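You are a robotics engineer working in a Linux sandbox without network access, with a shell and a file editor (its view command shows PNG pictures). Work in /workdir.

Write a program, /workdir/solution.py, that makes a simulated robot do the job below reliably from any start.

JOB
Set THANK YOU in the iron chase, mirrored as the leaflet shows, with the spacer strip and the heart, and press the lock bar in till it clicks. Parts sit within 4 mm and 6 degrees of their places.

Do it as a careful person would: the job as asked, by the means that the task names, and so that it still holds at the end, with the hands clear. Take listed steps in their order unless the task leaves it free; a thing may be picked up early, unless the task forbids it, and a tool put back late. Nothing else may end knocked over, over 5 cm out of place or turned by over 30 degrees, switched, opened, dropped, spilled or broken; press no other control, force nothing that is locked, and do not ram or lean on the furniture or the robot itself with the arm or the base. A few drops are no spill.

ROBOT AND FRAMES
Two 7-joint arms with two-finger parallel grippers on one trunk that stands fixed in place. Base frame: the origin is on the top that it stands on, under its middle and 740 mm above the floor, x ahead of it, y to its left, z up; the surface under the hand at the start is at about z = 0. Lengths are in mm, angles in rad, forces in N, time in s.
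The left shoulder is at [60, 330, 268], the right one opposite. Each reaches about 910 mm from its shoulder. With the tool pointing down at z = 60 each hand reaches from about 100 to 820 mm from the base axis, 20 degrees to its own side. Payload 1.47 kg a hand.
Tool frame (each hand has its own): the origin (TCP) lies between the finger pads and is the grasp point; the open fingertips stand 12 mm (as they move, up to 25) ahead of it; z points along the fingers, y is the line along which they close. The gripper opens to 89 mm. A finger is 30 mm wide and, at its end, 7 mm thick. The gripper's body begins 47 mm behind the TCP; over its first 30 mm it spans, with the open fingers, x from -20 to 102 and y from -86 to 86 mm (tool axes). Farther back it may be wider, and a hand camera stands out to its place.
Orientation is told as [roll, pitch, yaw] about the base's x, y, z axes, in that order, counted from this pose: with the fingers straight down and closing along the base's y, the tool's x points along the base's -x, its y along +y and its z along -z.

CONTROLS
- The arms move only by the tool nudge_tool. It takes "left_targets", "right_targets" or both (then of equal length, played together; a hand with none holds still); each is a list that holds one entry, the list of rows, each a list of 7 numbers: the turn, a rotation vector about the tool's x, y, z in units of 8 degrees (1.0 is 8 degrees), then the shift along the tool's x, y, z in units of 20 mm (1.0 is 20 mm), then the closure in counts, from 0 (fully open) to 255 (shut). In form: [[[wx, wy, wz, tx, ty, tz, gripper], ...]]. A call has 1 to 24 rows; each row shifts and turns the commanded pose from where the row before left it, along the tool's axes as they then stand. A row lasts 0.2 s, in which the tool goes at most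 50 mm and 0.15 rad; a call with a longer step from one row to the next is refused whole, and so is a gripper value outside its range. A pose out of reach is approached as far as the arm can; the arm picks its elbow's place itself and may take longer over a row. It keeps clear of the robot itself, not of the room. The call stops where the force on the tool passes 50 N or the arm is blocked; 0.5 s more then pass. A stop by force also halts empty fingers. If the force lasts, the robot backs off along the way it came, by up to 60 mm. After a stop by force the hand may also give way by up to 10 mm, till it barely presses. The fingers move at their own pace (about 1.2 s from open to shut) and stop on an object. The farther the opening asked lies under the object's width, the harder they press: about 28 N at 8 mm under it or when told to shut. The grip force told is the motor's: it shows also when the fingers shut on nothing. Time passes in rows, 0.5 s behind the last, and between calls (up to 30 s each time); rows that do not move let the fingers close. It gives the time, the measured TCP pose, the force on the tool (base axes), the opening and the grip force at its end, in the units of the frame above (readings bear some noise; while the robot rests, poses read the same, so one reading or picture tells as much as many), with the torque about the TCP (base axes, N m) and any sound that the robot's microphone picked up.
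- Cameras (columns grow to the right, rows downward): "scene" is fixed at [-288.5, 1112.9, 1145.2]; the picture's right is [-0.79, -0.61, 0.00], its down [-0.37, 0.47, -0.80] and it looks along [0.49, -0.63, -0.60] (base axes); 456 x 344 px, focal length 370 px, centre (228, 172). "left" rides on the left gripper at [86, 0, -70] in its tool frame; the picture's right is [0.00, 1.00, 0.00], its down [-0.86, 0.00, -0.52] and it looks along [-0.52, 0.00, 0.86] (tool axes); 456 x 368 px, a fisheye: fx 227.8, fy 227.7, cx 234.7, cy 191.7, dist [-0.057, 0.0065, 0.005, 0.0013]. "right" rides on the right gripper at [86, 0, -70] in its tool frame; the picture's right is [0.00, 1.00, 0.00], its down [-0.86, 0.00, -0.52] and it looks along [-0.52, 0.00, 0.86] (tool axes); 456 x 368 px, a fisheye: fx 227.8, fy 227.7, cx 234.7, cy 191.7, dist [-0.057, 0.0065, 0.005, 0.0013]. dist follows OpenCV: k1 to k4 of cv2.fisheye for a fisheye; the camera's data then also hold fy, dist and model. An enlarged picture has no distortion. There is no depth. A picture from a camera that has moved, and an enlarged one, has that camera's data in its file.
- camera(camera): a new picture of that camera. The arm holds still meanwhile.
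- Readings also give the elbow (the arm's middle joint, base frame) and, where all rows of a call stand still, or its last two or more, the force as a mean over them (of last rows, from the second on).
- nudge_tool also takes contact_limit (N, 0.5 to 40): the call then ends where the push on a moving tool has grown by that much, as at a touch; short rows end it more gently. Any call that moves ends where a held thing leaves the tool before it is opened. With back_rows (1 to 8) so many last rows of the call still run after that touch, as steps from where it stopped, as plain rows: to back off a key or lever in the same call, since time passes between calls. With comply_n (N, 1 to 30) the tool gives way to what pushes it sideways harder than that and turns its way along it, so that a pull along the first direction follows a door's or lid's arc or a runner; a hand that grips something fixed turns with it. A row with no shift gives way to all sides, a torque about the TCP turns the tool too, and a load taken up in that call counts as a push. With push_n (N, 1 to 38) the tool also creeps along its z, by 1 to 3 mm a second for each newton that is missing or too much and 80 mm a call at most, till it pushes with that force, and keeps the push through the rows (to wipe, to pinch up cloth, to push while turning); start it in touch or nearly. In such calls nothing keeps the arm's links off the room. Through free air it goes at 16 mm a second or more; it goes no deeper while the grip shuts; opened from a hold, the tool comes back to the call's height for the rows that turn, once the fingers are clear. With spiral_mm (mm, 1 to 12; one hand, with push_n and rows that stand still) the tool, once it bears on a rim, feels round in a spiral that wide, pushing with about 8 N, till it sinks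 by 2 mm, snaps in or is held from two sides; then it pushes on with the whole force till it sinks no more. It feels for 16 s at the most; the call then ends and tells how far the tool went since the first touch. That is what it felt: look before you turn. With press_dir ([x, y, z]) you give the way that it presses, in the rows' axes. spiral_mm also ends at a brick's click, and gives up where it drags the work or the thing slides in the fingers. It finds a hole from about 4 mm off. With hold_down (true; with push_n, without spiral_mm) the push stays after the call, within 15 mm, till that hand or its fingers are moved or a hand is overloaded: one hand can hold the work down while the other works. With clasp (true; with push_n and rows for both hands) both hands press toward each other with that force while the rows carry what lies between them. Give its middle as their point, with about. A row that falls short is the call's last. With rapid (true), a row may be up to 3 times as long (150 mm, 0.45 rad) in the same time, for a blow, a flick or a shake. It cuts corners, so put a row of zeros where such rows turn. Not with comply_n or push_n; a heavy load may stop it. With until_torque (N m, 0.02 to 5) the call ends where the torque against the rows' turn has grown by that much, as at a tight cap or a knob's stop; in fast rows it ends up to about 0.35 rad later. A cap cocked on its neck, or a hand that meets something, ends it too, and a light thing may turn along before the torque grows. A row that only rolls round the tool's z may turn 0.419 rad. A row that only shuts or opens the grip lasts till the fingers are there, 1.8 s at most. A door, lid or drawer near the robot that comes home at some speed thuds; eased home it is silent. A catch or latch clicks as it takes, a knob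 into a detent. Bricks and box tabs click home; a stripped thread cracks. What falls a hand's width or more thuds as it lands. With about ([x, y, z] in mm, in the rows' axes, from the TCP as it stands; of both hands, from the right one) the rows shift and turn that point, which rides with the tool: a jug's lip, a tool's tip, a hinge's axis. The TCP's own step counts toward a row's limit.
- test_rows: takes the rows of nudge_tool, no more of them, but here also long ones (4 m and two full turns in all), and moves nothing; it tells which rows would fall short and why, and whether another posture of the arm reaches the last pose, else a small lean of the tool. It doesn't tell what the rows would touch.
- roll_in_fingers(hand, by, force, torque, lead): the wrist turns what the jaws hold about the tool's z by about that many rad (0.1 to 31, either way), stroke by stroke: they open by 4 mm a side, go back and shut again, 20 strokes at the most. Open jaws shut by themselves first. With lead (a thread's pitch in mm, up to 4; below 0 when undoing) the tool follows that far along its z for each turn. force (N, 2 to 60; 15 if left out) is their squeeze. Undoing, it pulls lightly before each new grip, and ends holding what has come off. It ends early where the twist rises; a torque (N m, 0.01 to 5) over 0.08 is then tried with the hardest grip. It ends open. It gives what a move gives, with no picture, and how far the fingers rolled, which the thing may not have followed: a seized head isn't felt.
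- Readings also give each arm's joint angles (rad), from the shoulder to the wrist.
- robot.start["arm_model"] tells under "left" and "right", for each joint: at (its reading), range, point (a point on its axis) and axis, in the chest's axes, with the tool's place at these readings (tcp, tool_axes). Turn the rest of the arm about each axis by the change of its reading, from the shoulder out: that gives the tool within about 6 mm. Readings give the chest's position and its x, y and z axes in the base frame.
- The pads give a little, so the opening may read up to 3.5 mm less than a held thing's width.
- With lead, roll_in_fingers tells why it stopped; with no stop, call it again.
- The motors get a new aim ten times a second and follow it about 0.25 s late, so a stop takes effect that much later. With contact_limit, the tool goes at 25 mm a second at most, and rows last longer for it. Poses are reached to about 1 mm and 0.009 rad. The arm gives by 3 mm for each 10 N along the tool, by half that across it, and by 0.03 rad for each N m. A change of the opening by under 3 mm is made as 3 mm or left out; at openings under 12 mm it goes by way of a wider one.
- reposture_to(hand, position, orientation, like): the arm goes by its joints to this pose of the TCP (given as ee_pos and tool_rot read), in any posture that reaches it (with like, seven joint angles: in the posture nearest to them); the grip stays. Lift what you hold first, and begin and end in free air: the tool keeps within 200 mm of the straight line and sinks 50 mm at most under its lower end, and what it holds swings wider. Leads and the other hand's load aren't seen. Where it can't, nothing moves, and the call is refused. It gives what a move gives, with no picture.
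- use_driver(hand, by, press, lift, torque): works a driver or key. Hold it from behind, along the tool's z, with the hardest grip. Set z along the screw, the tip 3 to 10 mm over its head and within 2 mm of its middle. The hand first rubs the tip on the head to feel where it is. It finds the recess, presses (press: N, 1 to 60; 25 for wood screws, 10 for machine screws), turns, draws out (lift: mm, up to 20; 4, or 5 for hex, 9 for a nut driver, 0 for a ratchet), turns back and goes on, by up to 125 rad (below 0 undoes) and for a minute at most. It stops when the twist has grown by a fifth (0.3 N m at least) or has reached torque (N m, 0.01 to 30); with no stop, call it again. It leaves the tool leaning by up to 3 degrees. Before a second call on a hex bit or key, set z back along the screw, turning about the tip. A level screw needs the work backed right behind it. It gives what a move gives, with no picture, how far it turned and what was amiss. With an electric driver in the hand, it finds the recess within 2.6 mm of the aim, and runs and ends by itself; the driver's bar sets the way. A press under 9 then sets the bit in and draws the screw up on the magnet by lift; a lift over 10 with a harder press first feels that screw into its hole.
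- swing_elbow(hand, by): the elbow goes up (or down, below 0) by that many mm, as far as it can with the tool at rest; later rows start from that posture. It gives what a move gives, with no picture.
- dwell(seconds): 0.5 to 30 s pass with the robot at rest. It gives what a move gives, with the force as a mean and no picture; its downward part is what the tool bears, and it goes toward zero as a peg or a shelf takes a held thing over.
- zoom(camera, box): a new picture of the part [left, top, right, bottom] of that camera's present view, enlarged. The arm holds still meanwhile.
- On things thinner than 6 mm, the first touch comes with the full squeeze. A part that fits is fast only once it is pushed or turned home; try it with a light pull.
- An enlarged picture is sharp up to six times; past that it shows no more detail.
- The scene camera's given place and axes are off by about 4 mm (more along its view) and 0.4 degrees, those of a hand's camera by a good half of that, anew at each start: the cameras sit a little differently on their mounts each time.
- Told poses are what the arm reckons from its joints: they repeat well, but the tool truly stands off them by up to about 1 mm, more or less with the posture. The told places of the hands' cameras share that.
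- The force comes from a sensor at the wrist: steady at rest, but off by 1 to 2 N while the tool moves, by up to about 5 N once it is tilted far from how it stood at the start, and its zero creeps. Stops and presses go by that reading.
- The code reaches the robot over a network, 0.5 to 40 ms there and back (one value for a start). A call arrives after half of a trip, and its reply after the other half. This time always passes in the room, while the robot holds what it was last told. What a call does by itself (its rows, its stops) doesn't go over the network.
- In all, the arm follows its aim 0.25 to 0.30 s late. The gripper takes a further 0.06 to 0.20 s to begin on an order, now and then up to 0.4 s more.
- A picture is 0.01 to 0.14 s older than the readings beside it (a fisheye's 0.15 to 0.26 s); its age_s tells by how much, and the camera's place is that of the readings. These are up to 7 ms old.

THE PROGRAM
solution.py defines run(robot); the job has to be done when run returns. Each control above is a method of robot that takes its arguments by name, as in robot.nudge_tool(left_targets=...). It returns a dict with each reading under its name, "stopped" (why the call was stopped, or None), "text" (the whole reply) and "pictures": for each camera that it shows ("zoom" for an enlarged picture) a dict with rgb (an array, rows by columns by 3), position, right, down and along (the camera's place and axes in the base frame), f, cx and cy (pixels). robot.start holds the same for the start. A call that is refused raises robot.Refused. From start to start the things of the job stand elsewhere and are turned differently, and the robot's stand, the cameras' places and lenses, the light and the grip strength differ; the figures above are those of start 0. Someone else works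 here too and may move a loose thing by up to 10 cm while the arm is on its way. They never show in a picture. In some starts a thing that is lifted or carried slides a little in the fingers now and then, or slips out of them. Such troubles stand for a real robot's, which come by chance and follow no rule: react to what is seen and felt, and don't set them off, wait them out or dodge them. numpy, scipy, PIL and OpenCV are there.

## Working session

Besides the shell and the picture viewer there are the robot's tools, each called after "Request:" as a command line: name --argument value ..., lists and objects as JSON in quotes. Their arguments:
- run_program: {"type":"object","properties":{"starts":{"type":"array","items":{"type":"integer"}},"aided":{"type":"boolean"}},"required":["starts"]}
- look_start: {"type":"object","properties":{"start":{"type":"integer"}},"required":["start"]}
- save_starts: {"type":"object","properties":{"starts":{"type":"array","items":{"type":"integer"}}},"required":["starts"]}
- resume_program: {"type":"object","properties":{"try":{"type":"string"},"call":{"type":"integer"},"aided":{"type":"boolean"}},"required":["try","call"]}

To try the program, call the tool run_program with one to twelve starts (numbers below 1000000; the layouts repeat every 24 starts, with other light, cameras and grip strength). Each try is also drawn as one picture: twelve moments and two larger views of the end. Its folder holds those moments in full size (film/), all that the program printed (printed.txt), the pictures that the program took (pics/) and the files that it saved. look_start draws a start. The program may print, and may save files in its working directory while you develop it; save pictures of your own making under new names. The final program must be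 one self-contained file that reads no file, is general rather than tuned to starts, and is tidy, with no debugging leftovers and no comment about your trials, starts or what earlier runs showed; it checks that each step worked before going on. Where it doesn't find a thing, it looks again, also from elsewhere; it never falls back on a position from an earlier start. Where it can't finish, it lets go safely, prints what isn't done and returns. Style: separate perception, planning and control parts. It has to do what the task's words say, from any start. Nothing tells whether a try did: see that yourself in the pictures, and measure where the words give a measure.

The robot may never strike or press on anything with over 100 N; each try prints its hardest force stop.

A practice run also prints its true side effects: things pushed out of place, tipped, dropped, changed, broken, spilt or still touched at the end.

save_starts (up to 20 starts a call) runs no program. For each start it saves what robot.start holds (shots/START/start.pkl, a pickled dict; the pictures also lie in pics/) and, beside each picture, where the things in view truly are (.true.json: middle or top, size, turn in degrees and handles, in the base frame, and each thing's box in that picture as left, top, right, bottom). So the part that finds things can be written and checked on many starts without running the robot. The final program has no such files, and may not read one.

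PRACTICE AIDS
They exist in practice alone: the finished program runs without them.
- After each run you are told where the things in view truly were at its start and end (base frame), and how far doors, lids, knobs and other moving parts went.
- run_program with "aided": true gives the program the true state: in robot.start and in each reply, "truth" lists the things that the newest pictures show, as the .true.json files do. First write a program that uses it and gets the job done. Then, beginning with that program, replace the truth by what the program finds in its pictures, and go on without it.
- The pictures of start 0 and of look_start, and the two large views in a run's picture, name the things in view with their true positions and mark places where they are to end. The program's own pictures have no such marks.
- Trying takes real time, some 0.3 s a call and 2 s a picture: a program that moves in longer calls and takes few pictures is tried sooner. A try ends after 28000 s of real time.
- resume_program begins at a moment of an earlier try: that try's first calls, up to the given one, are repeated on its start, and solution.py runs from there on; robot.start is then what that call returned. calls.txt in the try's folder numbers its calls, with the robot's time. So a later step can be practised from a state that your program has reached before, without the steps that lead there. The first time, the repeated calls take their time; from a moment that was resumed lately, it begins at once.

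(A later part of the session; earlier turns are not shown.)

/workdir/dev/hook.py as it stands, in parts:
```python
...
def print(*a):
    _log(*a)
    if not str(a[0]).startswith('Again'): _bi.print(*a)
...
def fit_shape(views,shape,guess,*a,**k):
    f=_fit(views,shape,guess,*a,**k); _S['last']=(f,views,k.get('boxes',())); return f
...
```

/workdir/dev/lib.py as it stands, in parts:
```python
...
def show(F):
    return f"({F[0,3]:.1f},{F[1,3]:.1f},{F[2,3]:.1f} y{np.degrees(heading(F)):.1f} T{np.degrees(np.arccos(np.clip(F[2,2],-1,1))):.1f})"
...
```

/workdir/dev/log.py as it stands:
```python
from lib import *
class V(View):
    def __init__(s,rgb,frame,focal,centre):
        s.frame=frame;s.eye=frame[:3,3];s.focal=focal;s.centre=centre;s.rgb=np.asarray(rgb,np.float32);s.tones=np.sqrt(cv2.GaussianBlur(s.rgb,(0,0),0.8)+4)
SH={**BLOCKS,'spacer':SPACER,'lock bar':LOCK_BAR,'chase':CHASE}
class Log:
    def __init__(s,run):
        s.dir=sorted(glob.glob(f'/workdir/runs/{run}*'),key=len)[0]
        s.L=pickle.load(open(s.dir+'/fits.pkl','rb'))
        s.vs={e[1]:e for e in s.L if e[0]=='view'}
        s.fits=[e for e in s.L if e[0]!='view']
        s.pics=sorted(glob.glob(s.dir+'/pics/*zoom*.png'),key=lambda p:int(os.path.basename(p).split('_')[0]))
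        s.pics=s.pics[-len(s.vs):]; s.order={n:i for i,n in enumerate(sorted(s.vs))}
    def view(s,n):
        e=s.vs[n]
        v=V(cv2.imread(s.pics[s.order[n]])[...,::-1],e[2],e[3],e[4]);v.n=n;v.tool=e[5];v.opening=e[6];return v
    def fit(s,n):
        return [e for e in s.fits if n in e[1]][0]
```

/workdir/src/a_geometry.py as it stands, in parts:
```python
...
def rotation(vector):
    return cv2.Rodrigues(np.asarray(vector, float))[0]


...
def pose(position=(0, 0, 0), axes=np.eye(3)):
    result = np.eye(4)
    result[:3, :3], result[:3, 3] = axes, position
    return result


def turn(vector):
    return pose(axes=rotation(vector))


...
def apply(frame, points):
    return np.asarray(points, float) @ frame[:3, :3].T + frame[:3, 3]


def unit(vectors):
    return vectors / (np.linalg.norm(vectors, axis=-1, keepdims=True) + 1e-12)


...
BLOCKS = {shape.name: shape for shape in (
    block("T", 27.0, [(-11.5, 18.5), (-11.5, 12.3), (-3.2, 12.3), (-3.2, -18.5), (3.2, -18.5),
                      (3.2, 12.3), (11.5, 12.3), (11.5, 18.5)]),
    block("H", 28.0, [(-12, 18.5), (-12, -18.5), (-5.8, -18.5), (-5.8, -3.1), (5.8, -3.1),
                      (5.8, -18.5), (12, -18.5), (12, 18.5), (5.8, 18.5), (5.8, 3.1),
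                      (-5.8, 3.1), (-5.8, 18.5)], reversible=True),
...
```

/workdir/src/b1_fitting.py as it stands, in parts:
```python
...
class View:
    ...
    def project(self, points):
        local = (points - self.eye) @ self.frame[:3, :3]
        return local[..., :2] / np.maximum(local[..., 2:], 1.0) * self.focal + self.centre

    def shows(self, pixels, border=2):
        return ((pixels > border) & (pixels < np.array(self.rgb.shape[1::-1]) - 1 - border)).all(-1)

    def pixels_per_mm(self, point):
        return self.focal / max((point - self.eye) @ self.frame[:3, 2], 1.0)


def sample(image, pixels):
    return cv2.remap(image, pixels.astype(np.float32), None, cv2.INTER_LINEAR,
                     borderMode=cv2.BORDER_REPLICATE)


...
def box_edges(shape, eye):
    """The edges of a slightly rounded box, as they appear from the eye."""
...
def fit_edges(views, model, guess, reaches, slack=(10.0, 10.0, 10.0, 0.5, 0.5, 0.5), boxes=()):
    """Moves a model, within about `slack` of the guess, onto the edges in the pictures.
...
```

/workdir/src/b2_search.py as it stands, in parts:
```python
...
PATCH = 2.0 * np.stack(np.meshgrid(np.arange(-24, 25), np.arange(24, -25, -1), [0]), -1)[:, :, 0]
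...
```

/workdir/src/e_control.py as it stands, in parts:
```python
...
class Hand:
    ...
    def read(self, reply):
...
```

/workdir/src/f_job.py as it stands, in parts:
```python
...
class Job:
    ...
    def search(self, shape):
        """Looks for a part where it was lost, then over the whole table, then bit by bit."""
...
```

```bash
cd /workdir && sed -n 40,305p src/b2_search.py
```

```text
    def behind(self, boxes):
        """The pixels at which one of the boxes stands in front of the table."""
        return hidden(self.table, self.eye, boxes).reshape(self.valid.shape)

    def without(self, boxes):
        """A copy in which the table behind the boxes is left out."""
        other = copy(self)
        other.valid = self.valid & ~self.behind(boxes)
        return other

    def green(self):
        red, green, _ = cv2.split(self.rgb)
        return self.valid & (green > 1.25 * red + 4)


def kernel(width, height):
    return np.ones((int(height / TopView.MM) | 1, int(width / TopView.MM) | 1), np.uint8)


def morph(mask, operation, width, height):
    return cv2.morphologyEx(mask.astype(np.uint8), operation, kernel(width, height),
                            borderType=cv2.BORDER_CONSTANT, borderValue=0) > 0


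def find_mat(tops):
    """The mat as a pose and half its size, or None."""
    points = np.vstack([top.place(np.argwhere(morph(top.green(), cv2.MORPH_OPEN, 30, 30))[:, ::-1],
                                  MAT_TOP)[:, :2] for top in tops])
    if len(points) < 1000:
        return None
    cells = np.round((points - points.min(0)) / 10).astype(int)
    coarse = np.zeros(cells.max(0) + 1, np.uint8)
    coarse[tuple(cells.T)] = 1
    _, labels, stats, _ = cv2.connectedComponentsWithStats(coarse)
    areas = stats[labels[tuple(cells.T)], cv2.CC_STAT_AREA]
    middle, size, angle = cv2.minAreaRect(points[areas > 0.2 * areas.max()].astype(np.float32))
    return (pose((*middle, MAT_TOP / 2), rotation(np.radians(angle) * Z)),
            np.array([*size, MAT_TOP]) / 2)


def find_leaflet(tops, mat):
    """The leaflet's foot, a long strip of bare paper behind the mat: its x and its two ends."""
    strips = [np.zeros((0, 3))]
    for top in tops:
        red, _, blue = cv2.split(top.rgb + 1)
        bare = top.valid & ~top.green()
        on_mat = morph(morph(top.green(), cv2.MORPH_OPEN, 20, 20), cv2.MORPH_CLOSE, 200, 200)
        wood = bare & ~on_mat & morph(on_mat, cv2.MORPH_DILATE, 80, 80)
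        if wood.sum() > 500:
            paper = bare & (blue / red > 1.26 * np.percentile((blue / red)[wood], 40)) & (red > 40)
            strip = morph(morph(paper, cv2.MORPH_CLOSE, 0, 6), cv2.MORPH_OPEN, 6, 170)
            strips.append(top.place(np.argwhere(strip)[:, ::-1], 0.0))
    points = np.vstack(strips)
    points = points[points[:, 0] > mat[0][0, 3] + mat[1][:2].min()]
    if len(points) > 100:
        x, y, _ = points[points[:, 0] < points[:, 0].min() + 20].T
        return x.min(), min(y.min(), y.max() - LEAFLET_WIDTH), max(y.max(), y.min() + LEAFLET_WIDTH)


def scan(top, image, rate, count):
    """The best places for a pattern at any turn: (value, pixel, heading), best first.

    `rate` gives the value at each pixel of an image in which the pattern runs along the rows.
    """
    side = int(np.hypot(*image.shape))
    middle = np.array(image.shape[::-1]) / 2
    usable = morph(top.valid, cv2.MORPH_ERODE, 6, 6).astype(np.float32)
    found = []
    for degrees in range(0, 180, 3):
        warp = cv2.getRotationMatrix2D(middle, -degrees, 1)
        warp[:, 2] += side / 2 - middle
        values = rate(*(cv2.warpAffine(layer, warp, (side, side)) for layer in (image, usable)))
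        for _ in range(3):
            _, value, _, at = cv2.minMaxLoc(values)
            cv2.circle(values, at, 15, -1e3, -1)
            found.append((value, cv2.invertAffineTransform(warp) @ (*at, 1), np.radians(degrees)))
    best = []
    for value, at, angle in sorted(found, key=lambda entry: -entry[0]):
        if len(best) < count and all(np.linalg.norm(at - other) > 16
                                     or abs(np.sin(angle - turned)) > 0.3
                                     for _, other, turned in best):
            best.append((value, at, angle))
    return best


def shifted(image, right, down):
    """The image as seen from that many mm farther right and down."""
    return np.roll(image, (-round(down / TopView.MM), -round(right / TopView.MM)), (0, 1))


def mean(image, width, height):
    return cv2.blur(image, kernel(width, height).shape[::-1])


def scan_bright_rectangles(top, image, length, widths, count):
    def rate(turned, usable):
        sides = []
        for right, down, span, gaps in ((0, 1, (0.9 * length, 0), widths),
                                        (1, 0, (0, 0.8 * min(widths)), [length])):
            slope = cv2.Sobel(turned, -1, right, down, scale=0.25) * usable
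            slope = mean(slope / (abs(slope) + 1.5), *span)
            rise, fall = (cv2.dilate(sign * slope, kernel(8 * right, 4 * down)) for sign in (1, -1))
            sides.append(np.max([np.minimum(shifted(rise, -right * gap / 2, -down * gap / 2),
                                            shifted(fall, right * gap / 2, down * gap / 2))
                                 for gap in gaps], 0))
        return sides[0] + 0.5 * sides[1]
    return scan(top, image, rate, count)


def colours(views, frame, points):
    """The colours at some of a part's points, from the picture that shows most of them."""
    pixels = [view.project(apply(frame, points)) for view in views]
    best = np.argmax([view.shows(at).sum() for view, at in zip(views, pixels)])
    shown = views[best].shows(pixels[best])
    return 1 + sample(views[best].rgb, pixels[best][None])[0][shown if shown.sum() > 2 else ...]


def best_fit(views, shape, guesses, reach, **options):
    return max((fit_shape(views, shape, guess, reach, **options) for guess in guesses),
               key=lambda fit: fit.score)


def spread(frame, reach, heights=(0,)):
    """Poses around a frame, shifted in its own plane and to the given heights."""
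    steps = (0, -reach, reach)
    return [frame @ pose(shift) for shift in product(steps, steps, heights)]


def label_strength(views, frame):
    """How much the place of the chase's label looks like brass, from 0 to 1."""
    points = [(x, y, CHASE.half[2]) for x in (-23, -19, -15, 15, 19, 23) for y in (60, 62, 64)]
    red, _, blue = np.median(colours(views, frame, points), axis=0)
    return np.clip((red - blue) / (red + 30), 0, 1)


def find_chase(top):
    """Looks for the dark rim, and takes the end with the brass label for the head."""
    def rate(turned, usable):
        x, y = (CHASE.half[:2] + BED) / 2
        long, short = mean(turned * usable, 2 * x, 10), mean(turned * usable, 10, 2 * y)
        walls = [shifted(long, 0, y), shifted(long, 0, -y), shifted(short, x, 0),
                 shifted(short, -x, 0)]
        return sum(walls) + 2 * np.min(walls, 0)
    valley = cv2.morphologyEx(top.tones[..., 1], cv2.MORPH_BLACKHAT, kernel(36, 36))
    (_, at, angle), = scan(top, np.tanh(valley / 2.5), rate, 1)
    guess = pose(top.place(at, MAT_TOP + CHASE.size[2]) - CHASE.half[2] * Z, rotation(angle * Z))
    away = unit((guess[:3, 3] - top.eye) * (1, 1, 0))
    fit = best_fit(top.views, CHASE, [pose(k * away) @ guess for k in (0, 4, 8)], 6.0,
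                   boxes=top.boxes, slack=(10, 10, 4, 0.08, 0.08, 0.3))
    guess = max((fit.frame, fit.frame @ turn(np.pi * Z)),
                key=lambda frame: label_strength(top.views, frame))
    return fit_shape(top.views, CHASE, guess, boxes=top.boxes, slack=(4, 4, 4, 0.05, 0.05, 0.1))


def fit_whole_chase(views, guess, boxes):
    """The best fit for the chase near the guess, at any height and tilt."""
    level = pose((*guess[:2, 3], MAT_TOP + CHASE.half[2]), rotation(heading(guess) * Z))
    options = dict(boxes=boxes, slack=(5, 5, 4, 0.05, 0.05, 0.1))
    fit = best_fit(views, CHASE, spread(guess, 2.5), 3.0, **options)
    if fit.score < 0.75:
        guesses = [fit.frame, *spread(guess, 5, (-3, 3)), *spread(level, 5, (0, -MAT_TOP))]
        fit = best_fit(views, CHASE, guesses, 3.5, **options)
    return best_fit(views, CHASE, spread(fit.frame, 1.2), 1.5, **options)


def refit_chase(views, guess, boxes):
    """The best fit for the chase a few mm from the guess, at about the same height and tilt."""
    def best(reach, rise, tilt):
        fits = [fit_shape(views, CHASE, start, boxes=boxes,
                          slack=(give, give, rise, tilt, tilt, give / 45))
                for start in spread(guess, reach) for give in (0.3, 2.0)]
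        return max(fits, key=lambda fit: fit.score - 0.05 * distance(fit.frame, guess)[0])

    fit = best(2.0, 0.15, 3e-4)
    if fit.score < 0.6 and (wider := best(4.0, 0.6, 0.004)).score > 0.65:
        fit = wider
    return fit if distance(fit.frame, guess)[0] < 6 else Fit(guess, 0.0)


def top_colour(shape, views, frame, across=0.55):
    """The colour of a part's upper side, or, with `across` over 1, of what lies beside it."""
    up = upper_axis(frame)
    along = np.eye(3)[np.argmax(shape.half * (up == 0))]
    line = np.outer(np.linspace(-0.88, 0.88, 32), along) + up
    return np.percentile(colours(views, frame, (line + across * np.cross(up, along)) * shape.half),
                         60, axis=0)


def blueness(shape, views, frame):
    """Blue over red on a part's upper side: about 0.4 on a block, 0.7 on the spacer, 1 on steel."""
    red, _, blue = top_colour(shape, views, frame) + top_colour(shape, views, frame, -0.55)
    return blue / red


def ends_show(shape, views, frame):
    """Whether a strip's colour stops at both its ends, unlike that of a stretch of bare table."""
    steps = np.outer(np.arange(5, 20, 2), X)
    for end in (1, -1):
        edge = (upper_axis(frame) + end * X) * shape.half
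        inner, outer = (np.median(colours(views, frame, edge + k * steps), 0) for k in (1, -1))
        if abs(np.log(inner / outer)).max() < 0.25:
            return False
    return True


def looks_like(shape, views, frame):
    """Whether the part's upper side has the colours that it should have."""
    if shape is CHASE:
        return label_strength(views, frame) > 0.25
    up = upper_axis(frame)
    if shape.relief and up[2] < 1:
        return blueness(shape, views, frame) < 0.6
    if shape.relief:
        points = PATCH[np.all(abs(PATCH) < shape.half - 2, -1)] + shape.half[2] * Z
        glyph = on_glyph(shape, points)
        dark = np.median(colours(views, frame, points[glyph] + shape.relief * Z), axis=0)
        light = np.percentile(colours(views, frame, points[~glyph]), 75, axis=0)
        greyer = (dark[2] + 8) / (dark[0] + 8) - light[2] / light[0]
        return light[0] > 1.5 * light[2] and greyer > (-0.05 if light[0] > 1.25 * dark[0] else 0.2)
    red, green, blue = np.maximum(*(top_colour(shape, views, frame, k) for k in (-0.55, 0.55)))
    outside = 1 + 3.5 / (shape.half @ abs(np.cross(up, X)))
    for sign in (1, -1):
        beside = top_colour(shape, views, frame, sign * outside)
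        on_steel = shape is SPACER and beside.max() < 1.25 * beside.min()
        if blue < 1.15 * beside[2] and not on_steel:
            return False
    return green < 1.25 * red and (blue > 0.7 * red if shape is LOCK_BAR else blue < 0.98 * red)


def settled(shape, frame, up, plane, eye):
    """The pose on a plane, side `up` on top, that looks from the eye about like the frame."""
    top = frame[:3, 3] + shape.half @ abs(upper_axis(frame)) * Z
    eye, top = apply(inverse(plane), [eye, top])
    x, y, _ = eye + (top - eye) * (2 * shape.half @ abs(up) - eye[2]) / (top[2] - eye[2])
    return plane @ pose((x, y, 0), rotation(heading(inverse(plane) @ frame) * Z)) @ lying(shape, up)


def fit_block(views, shape, guess, supports, boxes):
    """The best fit for a block near the guess: level on its support, unless tilted fits better."""
    rests = [settled(shape, guess, Z, plane, views[0].eye) for plane in supports(shape, guess)]
    flat = dict(boxes=boxes, slack=(6, 6, 1, 0.01, 0.01, 0.3))
    level = best_fit(views, shape, rests, 3.0, **flat)
    if level.score < 0.8:
        nearby = [frame for rest in rests for frame in spread(rest, 3.5)]
        level = best_fit(views, shape, nearby, 2.5, **flat)
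    free = best_fit(views, shape, [guess, level.frame], 3.0, boxes=boxes,
                    slack=(6, 6, 6, 0.3, 0.3, 0.3))
    return free if free.score > level.score + 0.04 else level


def fit_strip(views, shape, guess, supports, props, boxes):
    """The best fit for the spacer or the lock bar, lying on any of its long sides near the guess.

    `supports` gives the planes on which a part may rest at a pose; if it fits on none of them,
    it may lie or lean on one of the boxes `props`.
    """
    def rests(frame, shifts, stances):
        sides = (Z, Y, -Z, -Y)[:4 if shape.face else 2]
        for plane, up, shift, (pitch, lift) in product(supports(shape, frame), sides, shifts,
                                                       stances):
            across = np.cross(up, X)
            yield (settled(shape, frame, up, plane @ pose(lift * Z), views[0].eye)
                   @ pose(shift * across, rotation(pitch * across)))

    def merit(fit):
        intrudes = gaps([fit.frame], shape.boxes, [TABLE, *boxes])[0] < -4
```

```bash
cd /workdir && cat dev/lib.py dev/t33.py dev/mv.py dev/t15.py dev/ed.py; cat runs/02[3-9]_*/log.txt runs/03[0-4]_*/log.txt | grep SEATED | python3 -c "
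import sys,re,numpy as np
rows=[]
for l in sys.stdin:
    n=re.search(r'SEATED (.*?) misfit',l).group(1)
    v=re.findall(r'-?\d+\.\d*',l.split('misfit')[1])[1:]
    if len(v)==6: rows.append((n,*map(float,v)))
for kind in ('block','spacer','lock bar'):
    a=np.array([r[1:] for r in rows if (r[0]==kind or kind=='block' and r[0] not in('spacer','lock bar'))])
    print(kind,len(a))
    for q in (0,0.5,2,50,98,99.5,100): print(' ',q,np.percentile(a,q,axis=0).round(1))
"
```

```text
import glob,pickle,sys,time,os,json
sys.path.insert(0,'/workdir')
from mont import mont
for f in sorted(glob.glob('/workdir/src/*.py')): exec(compile(open(f).read(),f,'exec'))
np.set_printoptions(precision=2,suppress=True,linewidth=170)
def short(n):
    n=n.replace('letter ','').replace(' block','').replace('iron ','').replace(' strip','')
    return n.upper() if len(n)==1 else n
def draw(view,edges,frame,k=2,im=None,col=None):
    if im is None: im=cv2.resize(view.rgb.astype(np.uint8)[...,::-1].copy(),None,fx=k,fy=k,interpolation=cv2.INTER_CUBIC)
    if len(edges.points):
      for u,p in zip(view.project(apply(frame,edges.points)),edges.changes.any(1)): cv2.circle(im,tuple(np.round((u+.5)*k-.5).astype(int).tolist()),max(1,k//2),col or((0,255,255) if p else (255,0,255)),-1)
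    return im
def drawfit(view,shape,frame,k=2,im=None,boxes=(),col=None):
    e=visible_edges(shape,apply(inverse(frame),view.eye));e=e[~hidden(apply(frame,e.points),view.eye,boxes)]
    return draw(view,e,frame,k,im,col)
def truepose(t,shape):
    c=np.array(t['centre'])-[0,0,shape.relief/2]
    return pose(c,rotation(np.radians(t['yaw'])*Z))
def show(F):
    return f"({F[0,3]:.1f},{F[1,3]:.1f},{F[2,3]:.1f} y{np.degrees(heading(F)):.1f} T{np.degrees(np.arccos(np.clip(F[2,2],-1,1))):.1f})"
def survey_logs():
    out={}
    for f in sorted(glob.glob('/workdir/runs/0[01][09]_start*/log.pkl')):
        s=int(f.split('start')[1].split('/')[0]);L,T=pickle.load(open(f,'rb'))
        me={st['side']:camera_mount_error(View(st['fingers']),st['tool'],st['opening']) for st in L if 'fingers' in st}
        out[s]=([[View(t,me[st['side']]) for t in st['tiles']] for st in L],{short(k):v for k,v in T.items()})
    return out
def bgr(a): return np.clip(a,0,255).astype(np.uint8)[...,::-1].copy()
from log import *
L=Log(sys.argv[1]);p=np.array(eval(sys.argv[2]),float);ims=[]
for n in sorted(L.vs):
    if int(sys.argv[3])<=n<=int(sys.argv[4]):
        v=L.view(n);px=v.project(p)
        if v.shows(px,20) and len(ims)<4:
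            im=bgr(v.rgb);cv2.putText(im,str(n),(5,25),0,0.8,(0,0,255),2);ims.append(im)
mont(ims,'/workdir/m1.png',4,400)
from log import *
ims=[]
a=sys.argv[1:]
for run,n in zip(a[::2],map(int,a[1::2])):
    L=Log(run);e=L.fit(n);v=L.view(n);im=drawfit(v,SH[e[2]],e[3],k=2,boxes=e[6]);cv2.putText(im,f'{run} {n} {e[2]} {e[4]:.2f}',(5,40),0,1.2,(0,0,255),3);ims.append(im)
mont(ims,'/workdir/m1.png',min(3,len(ims)),520)
from log import *
class Cam(Camera):
    def __init__(s,L,n):
        s.v=[L.view(k) for k in L.fit(n)[1]]
    def close_views(s,*a): return s.v
    def own_boxes(s): return placed(s.v[0].tool, grown(finger_boxes(s.v[0].opening), 1.2)+ [box((-22, -90, -90), (22, 90, -46))])
def world(L,n):
    st=[s for s in pickle.load(open(L.dir+'/states.pkl','rb')) if s['n']<n][-1]
    w=World([np.array([60,330.]),np.array([60,-330.])]);w.mat,w.leaflet,w.chase=st['mat'],st['leaflet'],st['chase']
    w.loose={SH[k]:v for k,v in st['loose'].items()};w.seated={SH[k]:v for k,v in st['seated'].items()};return w,st
if __name__=='__main__':
  L=Log(sys.argv[1])
  for n in map(int,sys.argv[2:]):
    e=L.fit(n);w,_=world(L,n);t=time.time();F=Cam(L,n).measure(SH[e[2]],e[5],w.supports,w.things(SH[e[2]]))
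    print(n,e[2],f'{e[4]:.2f}',show(e[3]),'->',F is not None and show(F),f'{time.time()-t:.1f}s')
def sub(p,a,b,new):
    p='/workdir/'+p;s=open(p).read(); assert s.count(a)==1,(p,a,s.count(a)); i=s.index(a); j=s.index(b,i+1) if b else len(s)
    open(p,'w').write(s[:i]+new+s[j:])
def rep(p,a,b):
    p='/workdir/'+p;s=open(p).read(); assert s.count(a)==1,(p,a,s.count(a)); open(p,'w').write(s.replace(a,b))
A,B1,B2,C,D,E,F=['src/'+n+'.py' for n in('a_geometry','b1_fitting','b2_search','c_kinematics','d_planning','e_control','f_job')];H='dev/hook.py'
block 780
  0 [-7.6 -6.2 -4.6 -3.8 -5.6 -3.1]
  0.5 [-4.6 -4.8 -4.2 -2.  -3.4 -1.3]
  2 [-3.6 -2.2 -3.2 -1.5 -2.4 -0.8]
  50 [-0.5  0.1  0.1  0.1  0.   0. ]
  98 [0.5 1.5 2.2 3.2 2.6 0.9]
  99.5 [1.  1.7 3.6 5.9 4.2 2.1]
  100 [1.3 2.7 4.5 8.8 8.2 5. ]
spacer 90
  0 [-0.5 -1.2 -0.   0.  -0.3 -0.4]
  0.5 [-0.5 -0.9 -0.   0.  -0.3 -0.4]
  2 [-0.3 -0.5 -0.   0.  -0.1 -0.4]
  50 [0.6 0.1 0.1 0.  0.  0. ]
  98 [1.3 0.6 0.1 0.  0.  0.3]
  99.5 [ 1.4  0.9  0.1 -0.   0.   0.4]
  100 [1.4 1.1 0.1 0.  0.  0.4]
lock bar 60
  0 [-1.  -2.3 -0.2  0.  -0.5 -0.5]
  0.5 [-1.  -2.3 -0.1  0.  -0.4 -0.4]
  2 [-1.  -2.2 -0.1  0.  -0.2 -0.3]
  50 [ 0.1 -1.4 -0.   0.1  0.   0. ]
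  98 [ 1.2 -0.9  0.1  0.1  0.2  0.4]
  99.5 [ 1.4 -0.7  0.1  0.1  0.2  0.5]
  100 [ 1.5 -0.7  0.1  0.1  0.2  0.6]
```

```bash
cd /workdir && grep -E 'DROP|SEATED|Again|measure|release|DRAG|PICK|  !' runs/035_start118/log.txt | sed -e 's/array(//g; s/  */ /g' | cut -c1-190 | sed -n '/DROP A/,$p' | head -22; echo; grep -E 'DROP|SEATED|Again|measure|release|DRAG|PICK|  !| plan ' runs/035_start104/log.txt | sed -e 's/array(//g; s/  */ /g' | cut -c1-170 | sed -n '/DROP H/,$p' | head -40
```

```text
#239 396s DROP A [55.92 -31.10 42.33 r[ 0.3 -0.4 -19.9]]
#241 399s Again: the A slipped out.
#254 435s measure A False 0.32 (313.3,25.4,35.1 y-13.0 T90.2) true(319,19,25.4 y164 T90) vs guess [3.49 2.90 0.03 r[ 24.3 0.1 178.3]]
#254 435s Again: the A is not where it was.
#267 462s measure A True 0.86 (320.8,22.0,24.7 y-147.0 T89.8) true(319,19,25.4 y164 T90) vs guess [1.29 0.21 2.51 r[ -0.7 0.1 179.9]]
#271 470s measure A True 0.91 (319.2,20.7,27.6 y141.8 T90.1) true(319,19,25.4 y164 T90) vs guess [1.33 0.79 0.70 r[ 0.4 0. 179.4]]
#274 474s measure A True 0.39 (324.2,18.0,23.4 y-24.3 T89.9) true(319,19,25.4 y164 T90) vs guess [2.83 6.30 0.04 r[ -0.1 -0.4 179.9]]
#277 477s measure A True 0.91 (319.3,20.5,27.6 y175.8 T89.7) true(319,19,25.4 y164 T90) vs guess [1.37 -0.59 0.12 r[ 0.2 -0.2 180. ]]
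#280 481s measure A True 0.62 (318.6,21.1,23.6 y-37.1 T90.1) true(319,19,25.4 y164 T90) vs guess [2.79 -0.35 -0.16 r[ 0.4 -0.5 179.9]]
#281 481s PICK A left open 34.0 tuck 0 grasp [-27.6 0. 0. ] [0. 1. 0.] goal (400.0,-75.0,23.0 y0.0 T90.0)
#287 490s Again: the fingers missed the A.
#302 522s measure A True 0.62 (320.1,21.4,27.8 y117.9 T90.2) true(320,20,25.4 y164 T90) vs guess [1.61 -0.28 -0.43 r[ -0.8 -0.1 179.8]]
#310 540s measure A True 0.46 (322.0,20.7,29.3 y69.8 T90.3) true(320,20,25.4 y164 T90) vs guess [2.69 -1.92 0.62 r[ 0.2 7.7 179.8]]
#311 540s PICK A right open 34.0 tuck 0 grasp [27.6 0. 0. ] [ 0. -1. 0.] goal (350.0,-175.0,23.0 y0.0 T90.0)
#317 550s Again: the fingers missed the A.
#332 580s measure A False 0.11 (173.5,-4.9,24.4 y-175.5 T90.0) true(321,22,25.4 y164 T90) vs guess [1.94 3.09 4.41 r[ -3.8 0.1 -179.9]]
#332 580s Again: the A is not where it was.
#352 615s measure A False 0.13 (177.9,-36.2,18.2 y85.9 T89.9) true(321,22,25.4 y164 T90) vs guess [3.99 2.97 3.67 r[ 2.8 -0.2 180. ]]
#352 615s Again: the A is not where it was.
#373 653s measure A False 0.12 (33.6,-58.8,17.8 y-93.8 T89.1) true(321,22,25.4 y164 T90) vs guess [2.15 2.98 1.29 r[ 6.5 0.5 179.8]]
#373 653s Again: the A is not where it was.
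#388 695s measure A False 0.25 (38.7,-235.9,10.8 y-5.0 T179.8) true(321,22,25.4 y164 T90) vs guess [4.51 2.31 2.94 r[ 0.2 -0. -175.8]]

#134 216s DROP H [59.37 78.56 41.90 r[-0.2 0.5 12.2]]
#136 218s Again: the H slipped out.
#149 250s measure H False 0.12 (365.1,-20.3,26.1 y65.9 T88.7) true(373,-20,27.4 y59 T141) vs guess [2.60 3.08 6.57 r[ -2.1 -0.1 179.9]]
#149 250s Again: the H is not where it was.
#165 284s measure H False 0.20 (373.0,-19.7,31.8 y-121.4 T89.8) true(373,-20,27.4 y59 T141) vs guess [0.59 3.02 0.70 r[ 1.6 -0.2 -179.8]]
#165 284s Again: the H is not where it was.
#179 318s measure H False 0.19 (194.1,-73.6,25.2 y-117.4 T89.9) true(373,-20,27.4 y59 T141) vs guess [3.21 6.32 4.38 r[ 0.1 -5.9 179.8]]
#179 318s Again: the H is not where it was.
#251 422s plan H left 0 14.0 (350.0,-125.0,21.3 y0.0 T180.0)
#259 454s measure H False 0.21 (41.6,-253.6,10.4 y89.5 T179.6) true(373,-20,27.4 y59 T141) vs guess [5.98 2.52 2.88 r[ 0. -0.1 164.7]]
#259 454s Again: the H is not where it was.
#276 489s measure H False 0.09 (192.1,-140.1,23.8 y-81.0 T89.7) true(373,-20,27.4 y59 T141) vs guess [1.98 2.94 3.42 r[ -14.1 0.1 -179.4]]
#276 489s Again: the H is not where it was.
#357 592s plan H left 0 9.0 (350.0,-125.0,21.3 y0.0 T180.0)
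#365 627s measure H False 0.16 (188.7,-316.8,10.2 y12.2 T179.7) true(373,-20,27.4 y59 T141) vs guess [1.92 3.00 3.06 r[ 0.1 -0. -179.9]]
#365 627s Again: the H is not where it was.
#384 667s measure H False 0.15 (155.6,-340.9,17.0 y-149.3 T89.7) true(373,-20,27.4 y59 T141) vs guess [2.93 2.80 0.02 r[ -0.1 -9.5 -179.7]]
#384 667s Again: the H is not where it was.
#473 788s measure H False 0.34 (395.2,-576.9,16.7 y112.4 T90.2) true(373,-20,27.4 y59 T141) vs guess [2.84 4.45 2.12 r[ -0.1 -4.4 -179.8]]
#473 788s Again: the H is not where it was.
#485 811s ! swing_ right hand out of reach, approached as far as the arm can: row 1 [0.3, -0.2, -0.3]
#486 811s measure H False 0.14 (524.9,-663.8,11.1 y112.3 T89.9) true(373,-20,27.4 y59 T141) vs guess [2.98 4.60 4.41 r[ -0.1 -17. 179.2]]
#486 811s Again: the H is not where it was.
```

```bash
cd /workdir/dev && python3 mv.py 035_start147 263 035_start147 319 035_start118 277 035_start118 280 035_start118 302 035_start118 310
```

```text
(no output)
```

View /workdir/m1.png

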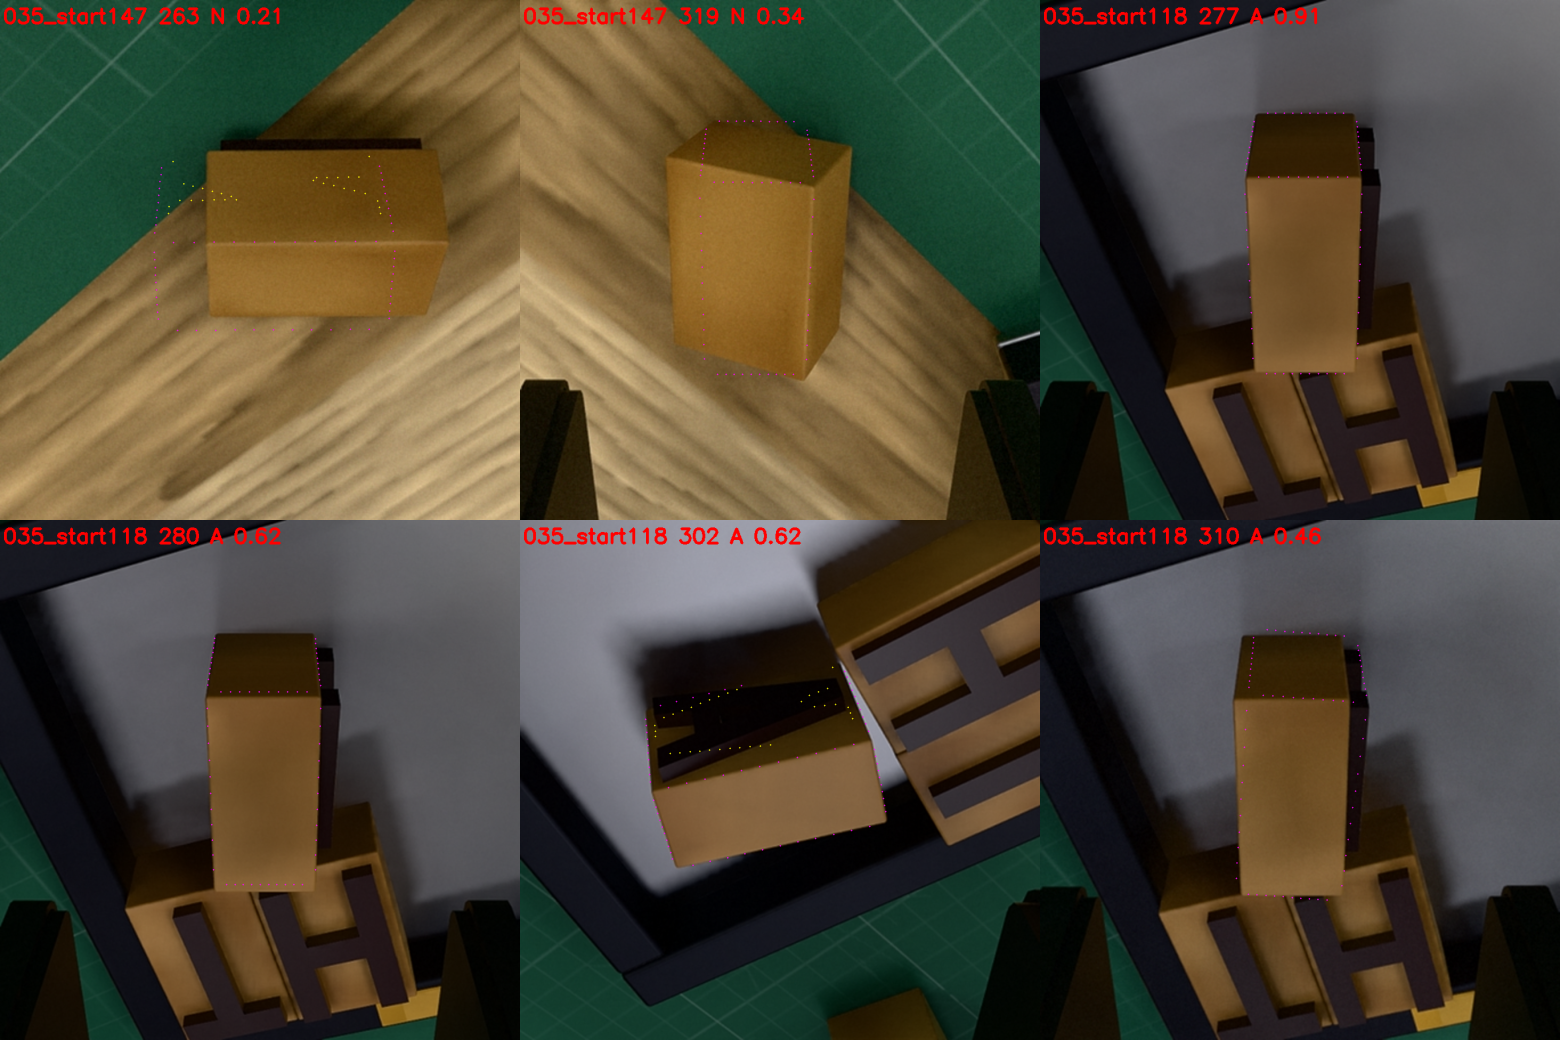

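```bash
cd /workdir && grep -E 'DROP|SEATED|Again|measure|release|DRAG|PICK|  !| plan |chase a' runs/035_start149/log.txt | sed -e 's/array(//g; s/  */ /g' | cut -c1-150 | sed -n '/DROP spacer/,$p' | head -30; cat dev/log.py; cd dev; python3 mv.py 035_start104 149 035_start104 165 035_start151 279
```

```text
#366 618s DROP spacer [32.68 -57.67 41.18 r[ 0.1 -0. -1.8]]
#368 620s Again: the spacer slipped out.
#378 625s plan spacer left 0 0.4 False
#383 640s measure spacer True 0.85 (295.2,-11.8,17.0 y72.7 T0.0) true(303,7,36.0 y73 T0) vs guess [-21.21 0.45 -19.68 r[0.1 5.4 0.1]]
#388 647s measure spacer True 0.89 (293.7,-16.7,17.0 y72.6 T0.0) true(303,7,36.0 y73 T0) vs guess [-5.16 0.02 0.00 r[ 0. 0. -0.1]]
#388 647s plan spacer left 0 0.4 False
#388 647s DRAG spacer [ 47.72 -14.94 0. ] 77
#393 656s measure spacer True 0.96 (303.0,13.7,17.0 y72.5 T0.0) true(303,7,36.0 y73 T0) vs guess [31.75 0.23 0.00 r[ 0. 0. -0.1]]
#415 690s measure spacer True 0.96 (325.4,0.2,12.7 y71.8 T90.0) true(326,-1,13.0 y72 T90) vs guess [1.39 0.10 -0.46 r[-0. -0.1 -0.2]]
#415 690s plan spacer left 0 12.1 (350.0,125.0,12.5 y0.0 T90.0)
#415 690s DRAG spacer [ 4.69 14.25 0. ] 56
#420 697s measure spacer True 0.98 (325.2,-1.1,12.5 y71.7 T90.0) true(326,-1,13.0 y72 T90) vs guess [-1.29 -0.16 0.23 r[-0. -0.1 -0.1]]
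#436 724s measure spacer True 0.93 (325.5,0.1,12.7 y71.7 T90.0) true(326,-1,13.0 y72 T90) vs guess [0.85 0.05 0.11 r[-0. 0.2 0.1]]
#436 724s plan spacer left 0 12.1 (350.0,125.0,12.5 y0.0 T90.0)
#436 724s DRAG spacer [ 4.7 14.25 0. ] 57
#441 732s measure spacer True 0.98 (325.4,-1.1,12.5 y71.7 T90.0) true(326,-1,13.0 y72 T90) vs guess [-1.13 -0.18 0.33 r[ 0. -0. -0.1]]
#459 763s measure spacer True 0.94 (325.1,0.1,12.7 y71.8 T90.0) true(326,-1,13.0 y72 T90) vs guess [0.57 0.16 -0.09 r[-0. 0.2 -0. ]]
#459 763s plan spacer left 0 12.1 (350.0,125.0,12.5 y0.0 T90.0)
#459 763s DRAG spacer [ 4.7 14.25 0. ] 56
#464 770s measure spacer True 0.98 (325.2,-1.1,12.5 y71.7 T90.0) true(326,-1,13.0 y72 T90) vs guess [-1.13 -0.18 0.48 r[-0. -0. -0.1]]
#481 798s measure spacer True 0.93 (327.1,-1.6,12.7 y71.7 T90.0) true(326,-1,13.0 y72 T90) vs guess [-0.30 0.05 -0.12 r[ 0. -0.1 0.1]]
#481 798s plan spacer left 0 2.2 False
#481 798s DRAG spacer [ 6.74 -13.4 0. ] 50
#486 806s measure spacer True 0.97 (325.3,-1.1,12.5 y71.7 T90.0) true(326,-1,13.0 y72 T90) vs guess [-0.10 -0.17 -1.79 r[ 0. -0. -0.1]]
#502 834s measure spacer True 0.95 (325.6,0.1,12.7 y71.7 T90.0) true(326,-1,13.0 y72 T90) vs guess [0.04 0.11 -0.10 r[-0. -0.1 -0.1]]
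#502 834s plan spacer left 0 12.1 (350.0,125.0,12.5 y0.0 T90.0)
#502 834s DRAG spacer [ 4.7 14.25 0. ] 57
#507 842s measure spacer True 0.98 (325.5,-1.0,12.5 y71.7 T90.0) true(326,-1,13.0 y72 T90) vs guess [-1.06 -0.18 0.25 r[ 0. -0. -0.1]]
#524 873s measure spacer True 0.97 (325.5,0.2,12.7 y71.8 T90.0) true(327,-1,13.0 y72 T90) vs guess [0.90 0.04 -2.14 r[-0. -0. 0.1]]
#524 873s plan spacer left 0 12.1 (350.0,125.0,12.5 y0.0 T90.0)
from lib import *
class V(View):
    def __init__(s,rgb,frame,focal,centre):
        s.frame=frame;s.eye=frame[:3,3];s.focal=focal;s.centre=centre;s.rgb=np.asarray(rgb,np.float32);s.tones=np.sqrt(cv2.GaussianBlur(s.rgb,(0,0),0.8)+4)
SH={**BLOCKS,'spacer':SPACER,'lock bar':LOCK_BAR,'chase':CHASE}
class Log:
    def __init__(s,run):
        s.dir=sorted(glob.glob(f'/workdir/runs/{run}*'),key=len)[0]
        s.L=pickle.load(open(s.dir+'/fits.pkl','rb'))
        s.vs={e[1]:e for e in s.L if e[0]=='view'}
        s.fits=[e for e in s.L if e[0]!='view']
        s.pics=sorted(glob.glob(s.dir+'/pics/*zoom*.png'),key=lambda p:int(os.path.basename(p).split('_')[0]))
        s.pics=s.pics[-len(s.vs):]; s.order={n:i for i,n in enumerate(sorted(s.vs))}
    def view(s,n):
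        e=s.vs[n]
        v=V(cv2.imread(s.pics[s.order[n]])[...,::-1],e[2],e[3],e[4]);v.n=n;v.tool=e[5];v.opening=e[6];return v
    def fit(s,n):
        return [e for e in s.fits if n in e[1]][0]
```

View /workdir/m1.png

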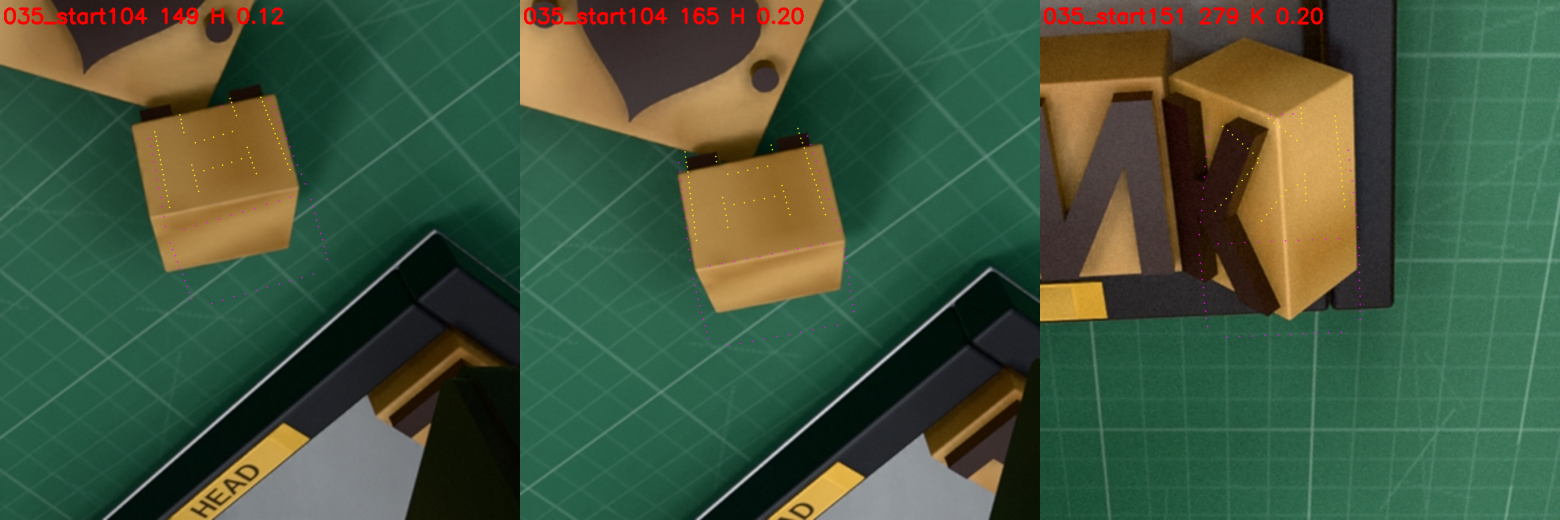

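```bash
cd /workdir/dev && cp -r ../src /workdir/dev/src_bak_035 && cat > any.py <<'EOF'
SQUARE = np.stack(np.meshgrid(np.arange(-56.0, 57), np.arange(-56.0, 57), [0]), -1)[:, :, 0]
BINS = 12


@cache
def aspects(shape):
    """A block in all turns that look different from above: for each, the turn, the cells of SQUARE
    on its edges, counted from the middle, in the layer of their direction, and their weights."""
    found = []
    for k in range(280):
        z = 1 - (k + 0.5) / 140
        eye = rotation(2.4 * k * Z) @ (np.sqrt(1 - z * z), 0, z)
        if min(eye[1:]) < -0.05:
            continue
        edges = box_edges(shape, 200 * eye)[::2]
        for angle in np.radians(np.arange(0, 360, 12)):
            axes = rotation(angle * Z) @ rotation(unit(np.cross(eye, Z)) * np.arccos(z))
            points, (dx, dy, _) = edges.points @ axes.T, axes @ edges.tangents.T
            x, y = np.round(points[:, :2] / (1 - points[:, 2:] / 200)).T
            layer = np.round(np.arctan2(dy, dx) / np.pi * BINS) % BINS
            cells = (layer * len(SQUARE) + y) * len(SQUARE) + x
            found.append((axes, cells.astype(int), np.hypot(dx, dy) / np.hypot(dx, dy).sum()))
    return found


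def box_guesses(view, shape, spot, count):
    """Poses, at any tilt, in which a block near the spot would have its edges where some show."""
    toward = unit(view.eye - spot)
    plane = pose(spot, rotation(unit(np.cross(Z, toward)) * np.arccos(toward[2])))
    tones = cv2.GaussianBlur(view.tones, (0, 0), 0.5 * view.pixels_per_mm(spot))
    patch = sample(tones, view.project(apply(plane, SQUARE)))
    slope = (cv2.Sobel(patch, -1, 1, 0) + 1j * cv2.Sobel(patch, -1, 0, 1)) / 8
    warmth = np.log(patch[..., 0] / patch[..., 2])
    warm = cv2.dilate(np.clip(warmth / np.percentile(warmth, 96), 0, 1) ** 2, np.ones((3, 3)))
    layers = []
    for k in range(BINS):
        turned = slope * np.exp(-1j * np.pi * k / BINS)
        step = np.maximum(np.linalg.norm(turned.imag, axis=2) - 2 * np.linalg.norm(turned.real, axis=2), 0)
        layers.append(cv2.blur(cv2.dilate(warm * step / (step + G0), np.ones((3, 3))), (3, 3)))
    layers = np.ravel(layers)
    shifts = SQUARE[40:-40:2, 40:-40:2].reshape(-1, 3)
    middles = ((shifts[:, :2] + 56) @ (1, len(SQUARE))).astype(int)
    matches = []
    for axes, cells, weights in aspects(shape):
        values = layers[middles[:, None] + cells] @ weights
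        matches.append((values.max(), plane @ pose(shifts[values.argmax()], axes)))
    matches.sort(key=lambda match: -match[0])
    return [frame for _, frame in matches[:count]]

G0=0.15
def fit_tumbled(views, shape, spot, boxes, count=40):
    view = max(views, key=lambda view: view.shows(view.project(spot + PATCH[::3, ::3])).sum())
    free = (8, 8, 8, 0.3, 0.3, 0.3)
    rough = [fit_edges([view], partial(box_edges, shape), guess, [4, 3, 2.2, 1.6, 1.2, 0.9], free, boxes)
             for guess in box_guesses(view, shape, spot, count)]
    rough.sort(key=lambda fit: -fit.evidence)
    fits = [fit_shape(views, shape, fit.frame @ turn(np.pi * axis), 1.5, boxes=boxes, slack=free)
            for fit in rough[:3] for axis in (0 * X, X, Y, Z)]
    return max(fits, key=lambda fit: fit.evidence), rough[0]
EOF
cat > t40.py <<'EOF'
from t15 import *
import re
exec(open('any.py').read())
cases=[]
for d in sorted(glob.glob('/workdir/runs/0[23]*_start*')):
    if not os.path.exists(d+'/fits.pkl') or not os.path.exists(d+'/states.pkl'): continue
    for l in open(d+'/log.txt'):
        m=re.match(r'#(\d+) \S+ measure (\w+) (True|False) (\S+) \((\S+?),(\S+?),(\S+) .*true\((\S+?),(\S+?),(\S+) y(\S+) T(\d+)\)',l)
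        if m and m.group(2) in BLOCKS and int(m.group(12))>25:
            t=np.array([float(m.group(k)) for k in(8,9,10)]);p=np.array([float(m.group(k)) for k in(5,6,7)])
            if np.linalg.norm(t-p)<30: cases.append((os.path.basename(d),int(m.group(1)),m.group(2),m.group(3),t,int(m.group(12))))
pickle.dump(cases,open('cases40.pkl','wb'));print(len(cases))
from collections import Counter
print(Counter((c[0],c[2],c[5]) for c in cases))
EOF
python3 t40.py
```

```text
37
Counter({('035_start118', 'A', 90): 8, ('035_start147', 'N', 155): 6, ('035_start151', 'K', 43): 4, ('022_start5', 'A', 90): 3, ('022_start5', 'A', 180): 3, ('022_start7', 'T', 90): 3, ('022_start7', 'H', 90): 2, ('023_start101', 'H', 90): 2, ('035_start104', 'H', 141): 2, ('035_start149', 'A', 90): 2, ('021_start10', 'A', 38): 1, ('023_start106', 'A', 39): 1})
```

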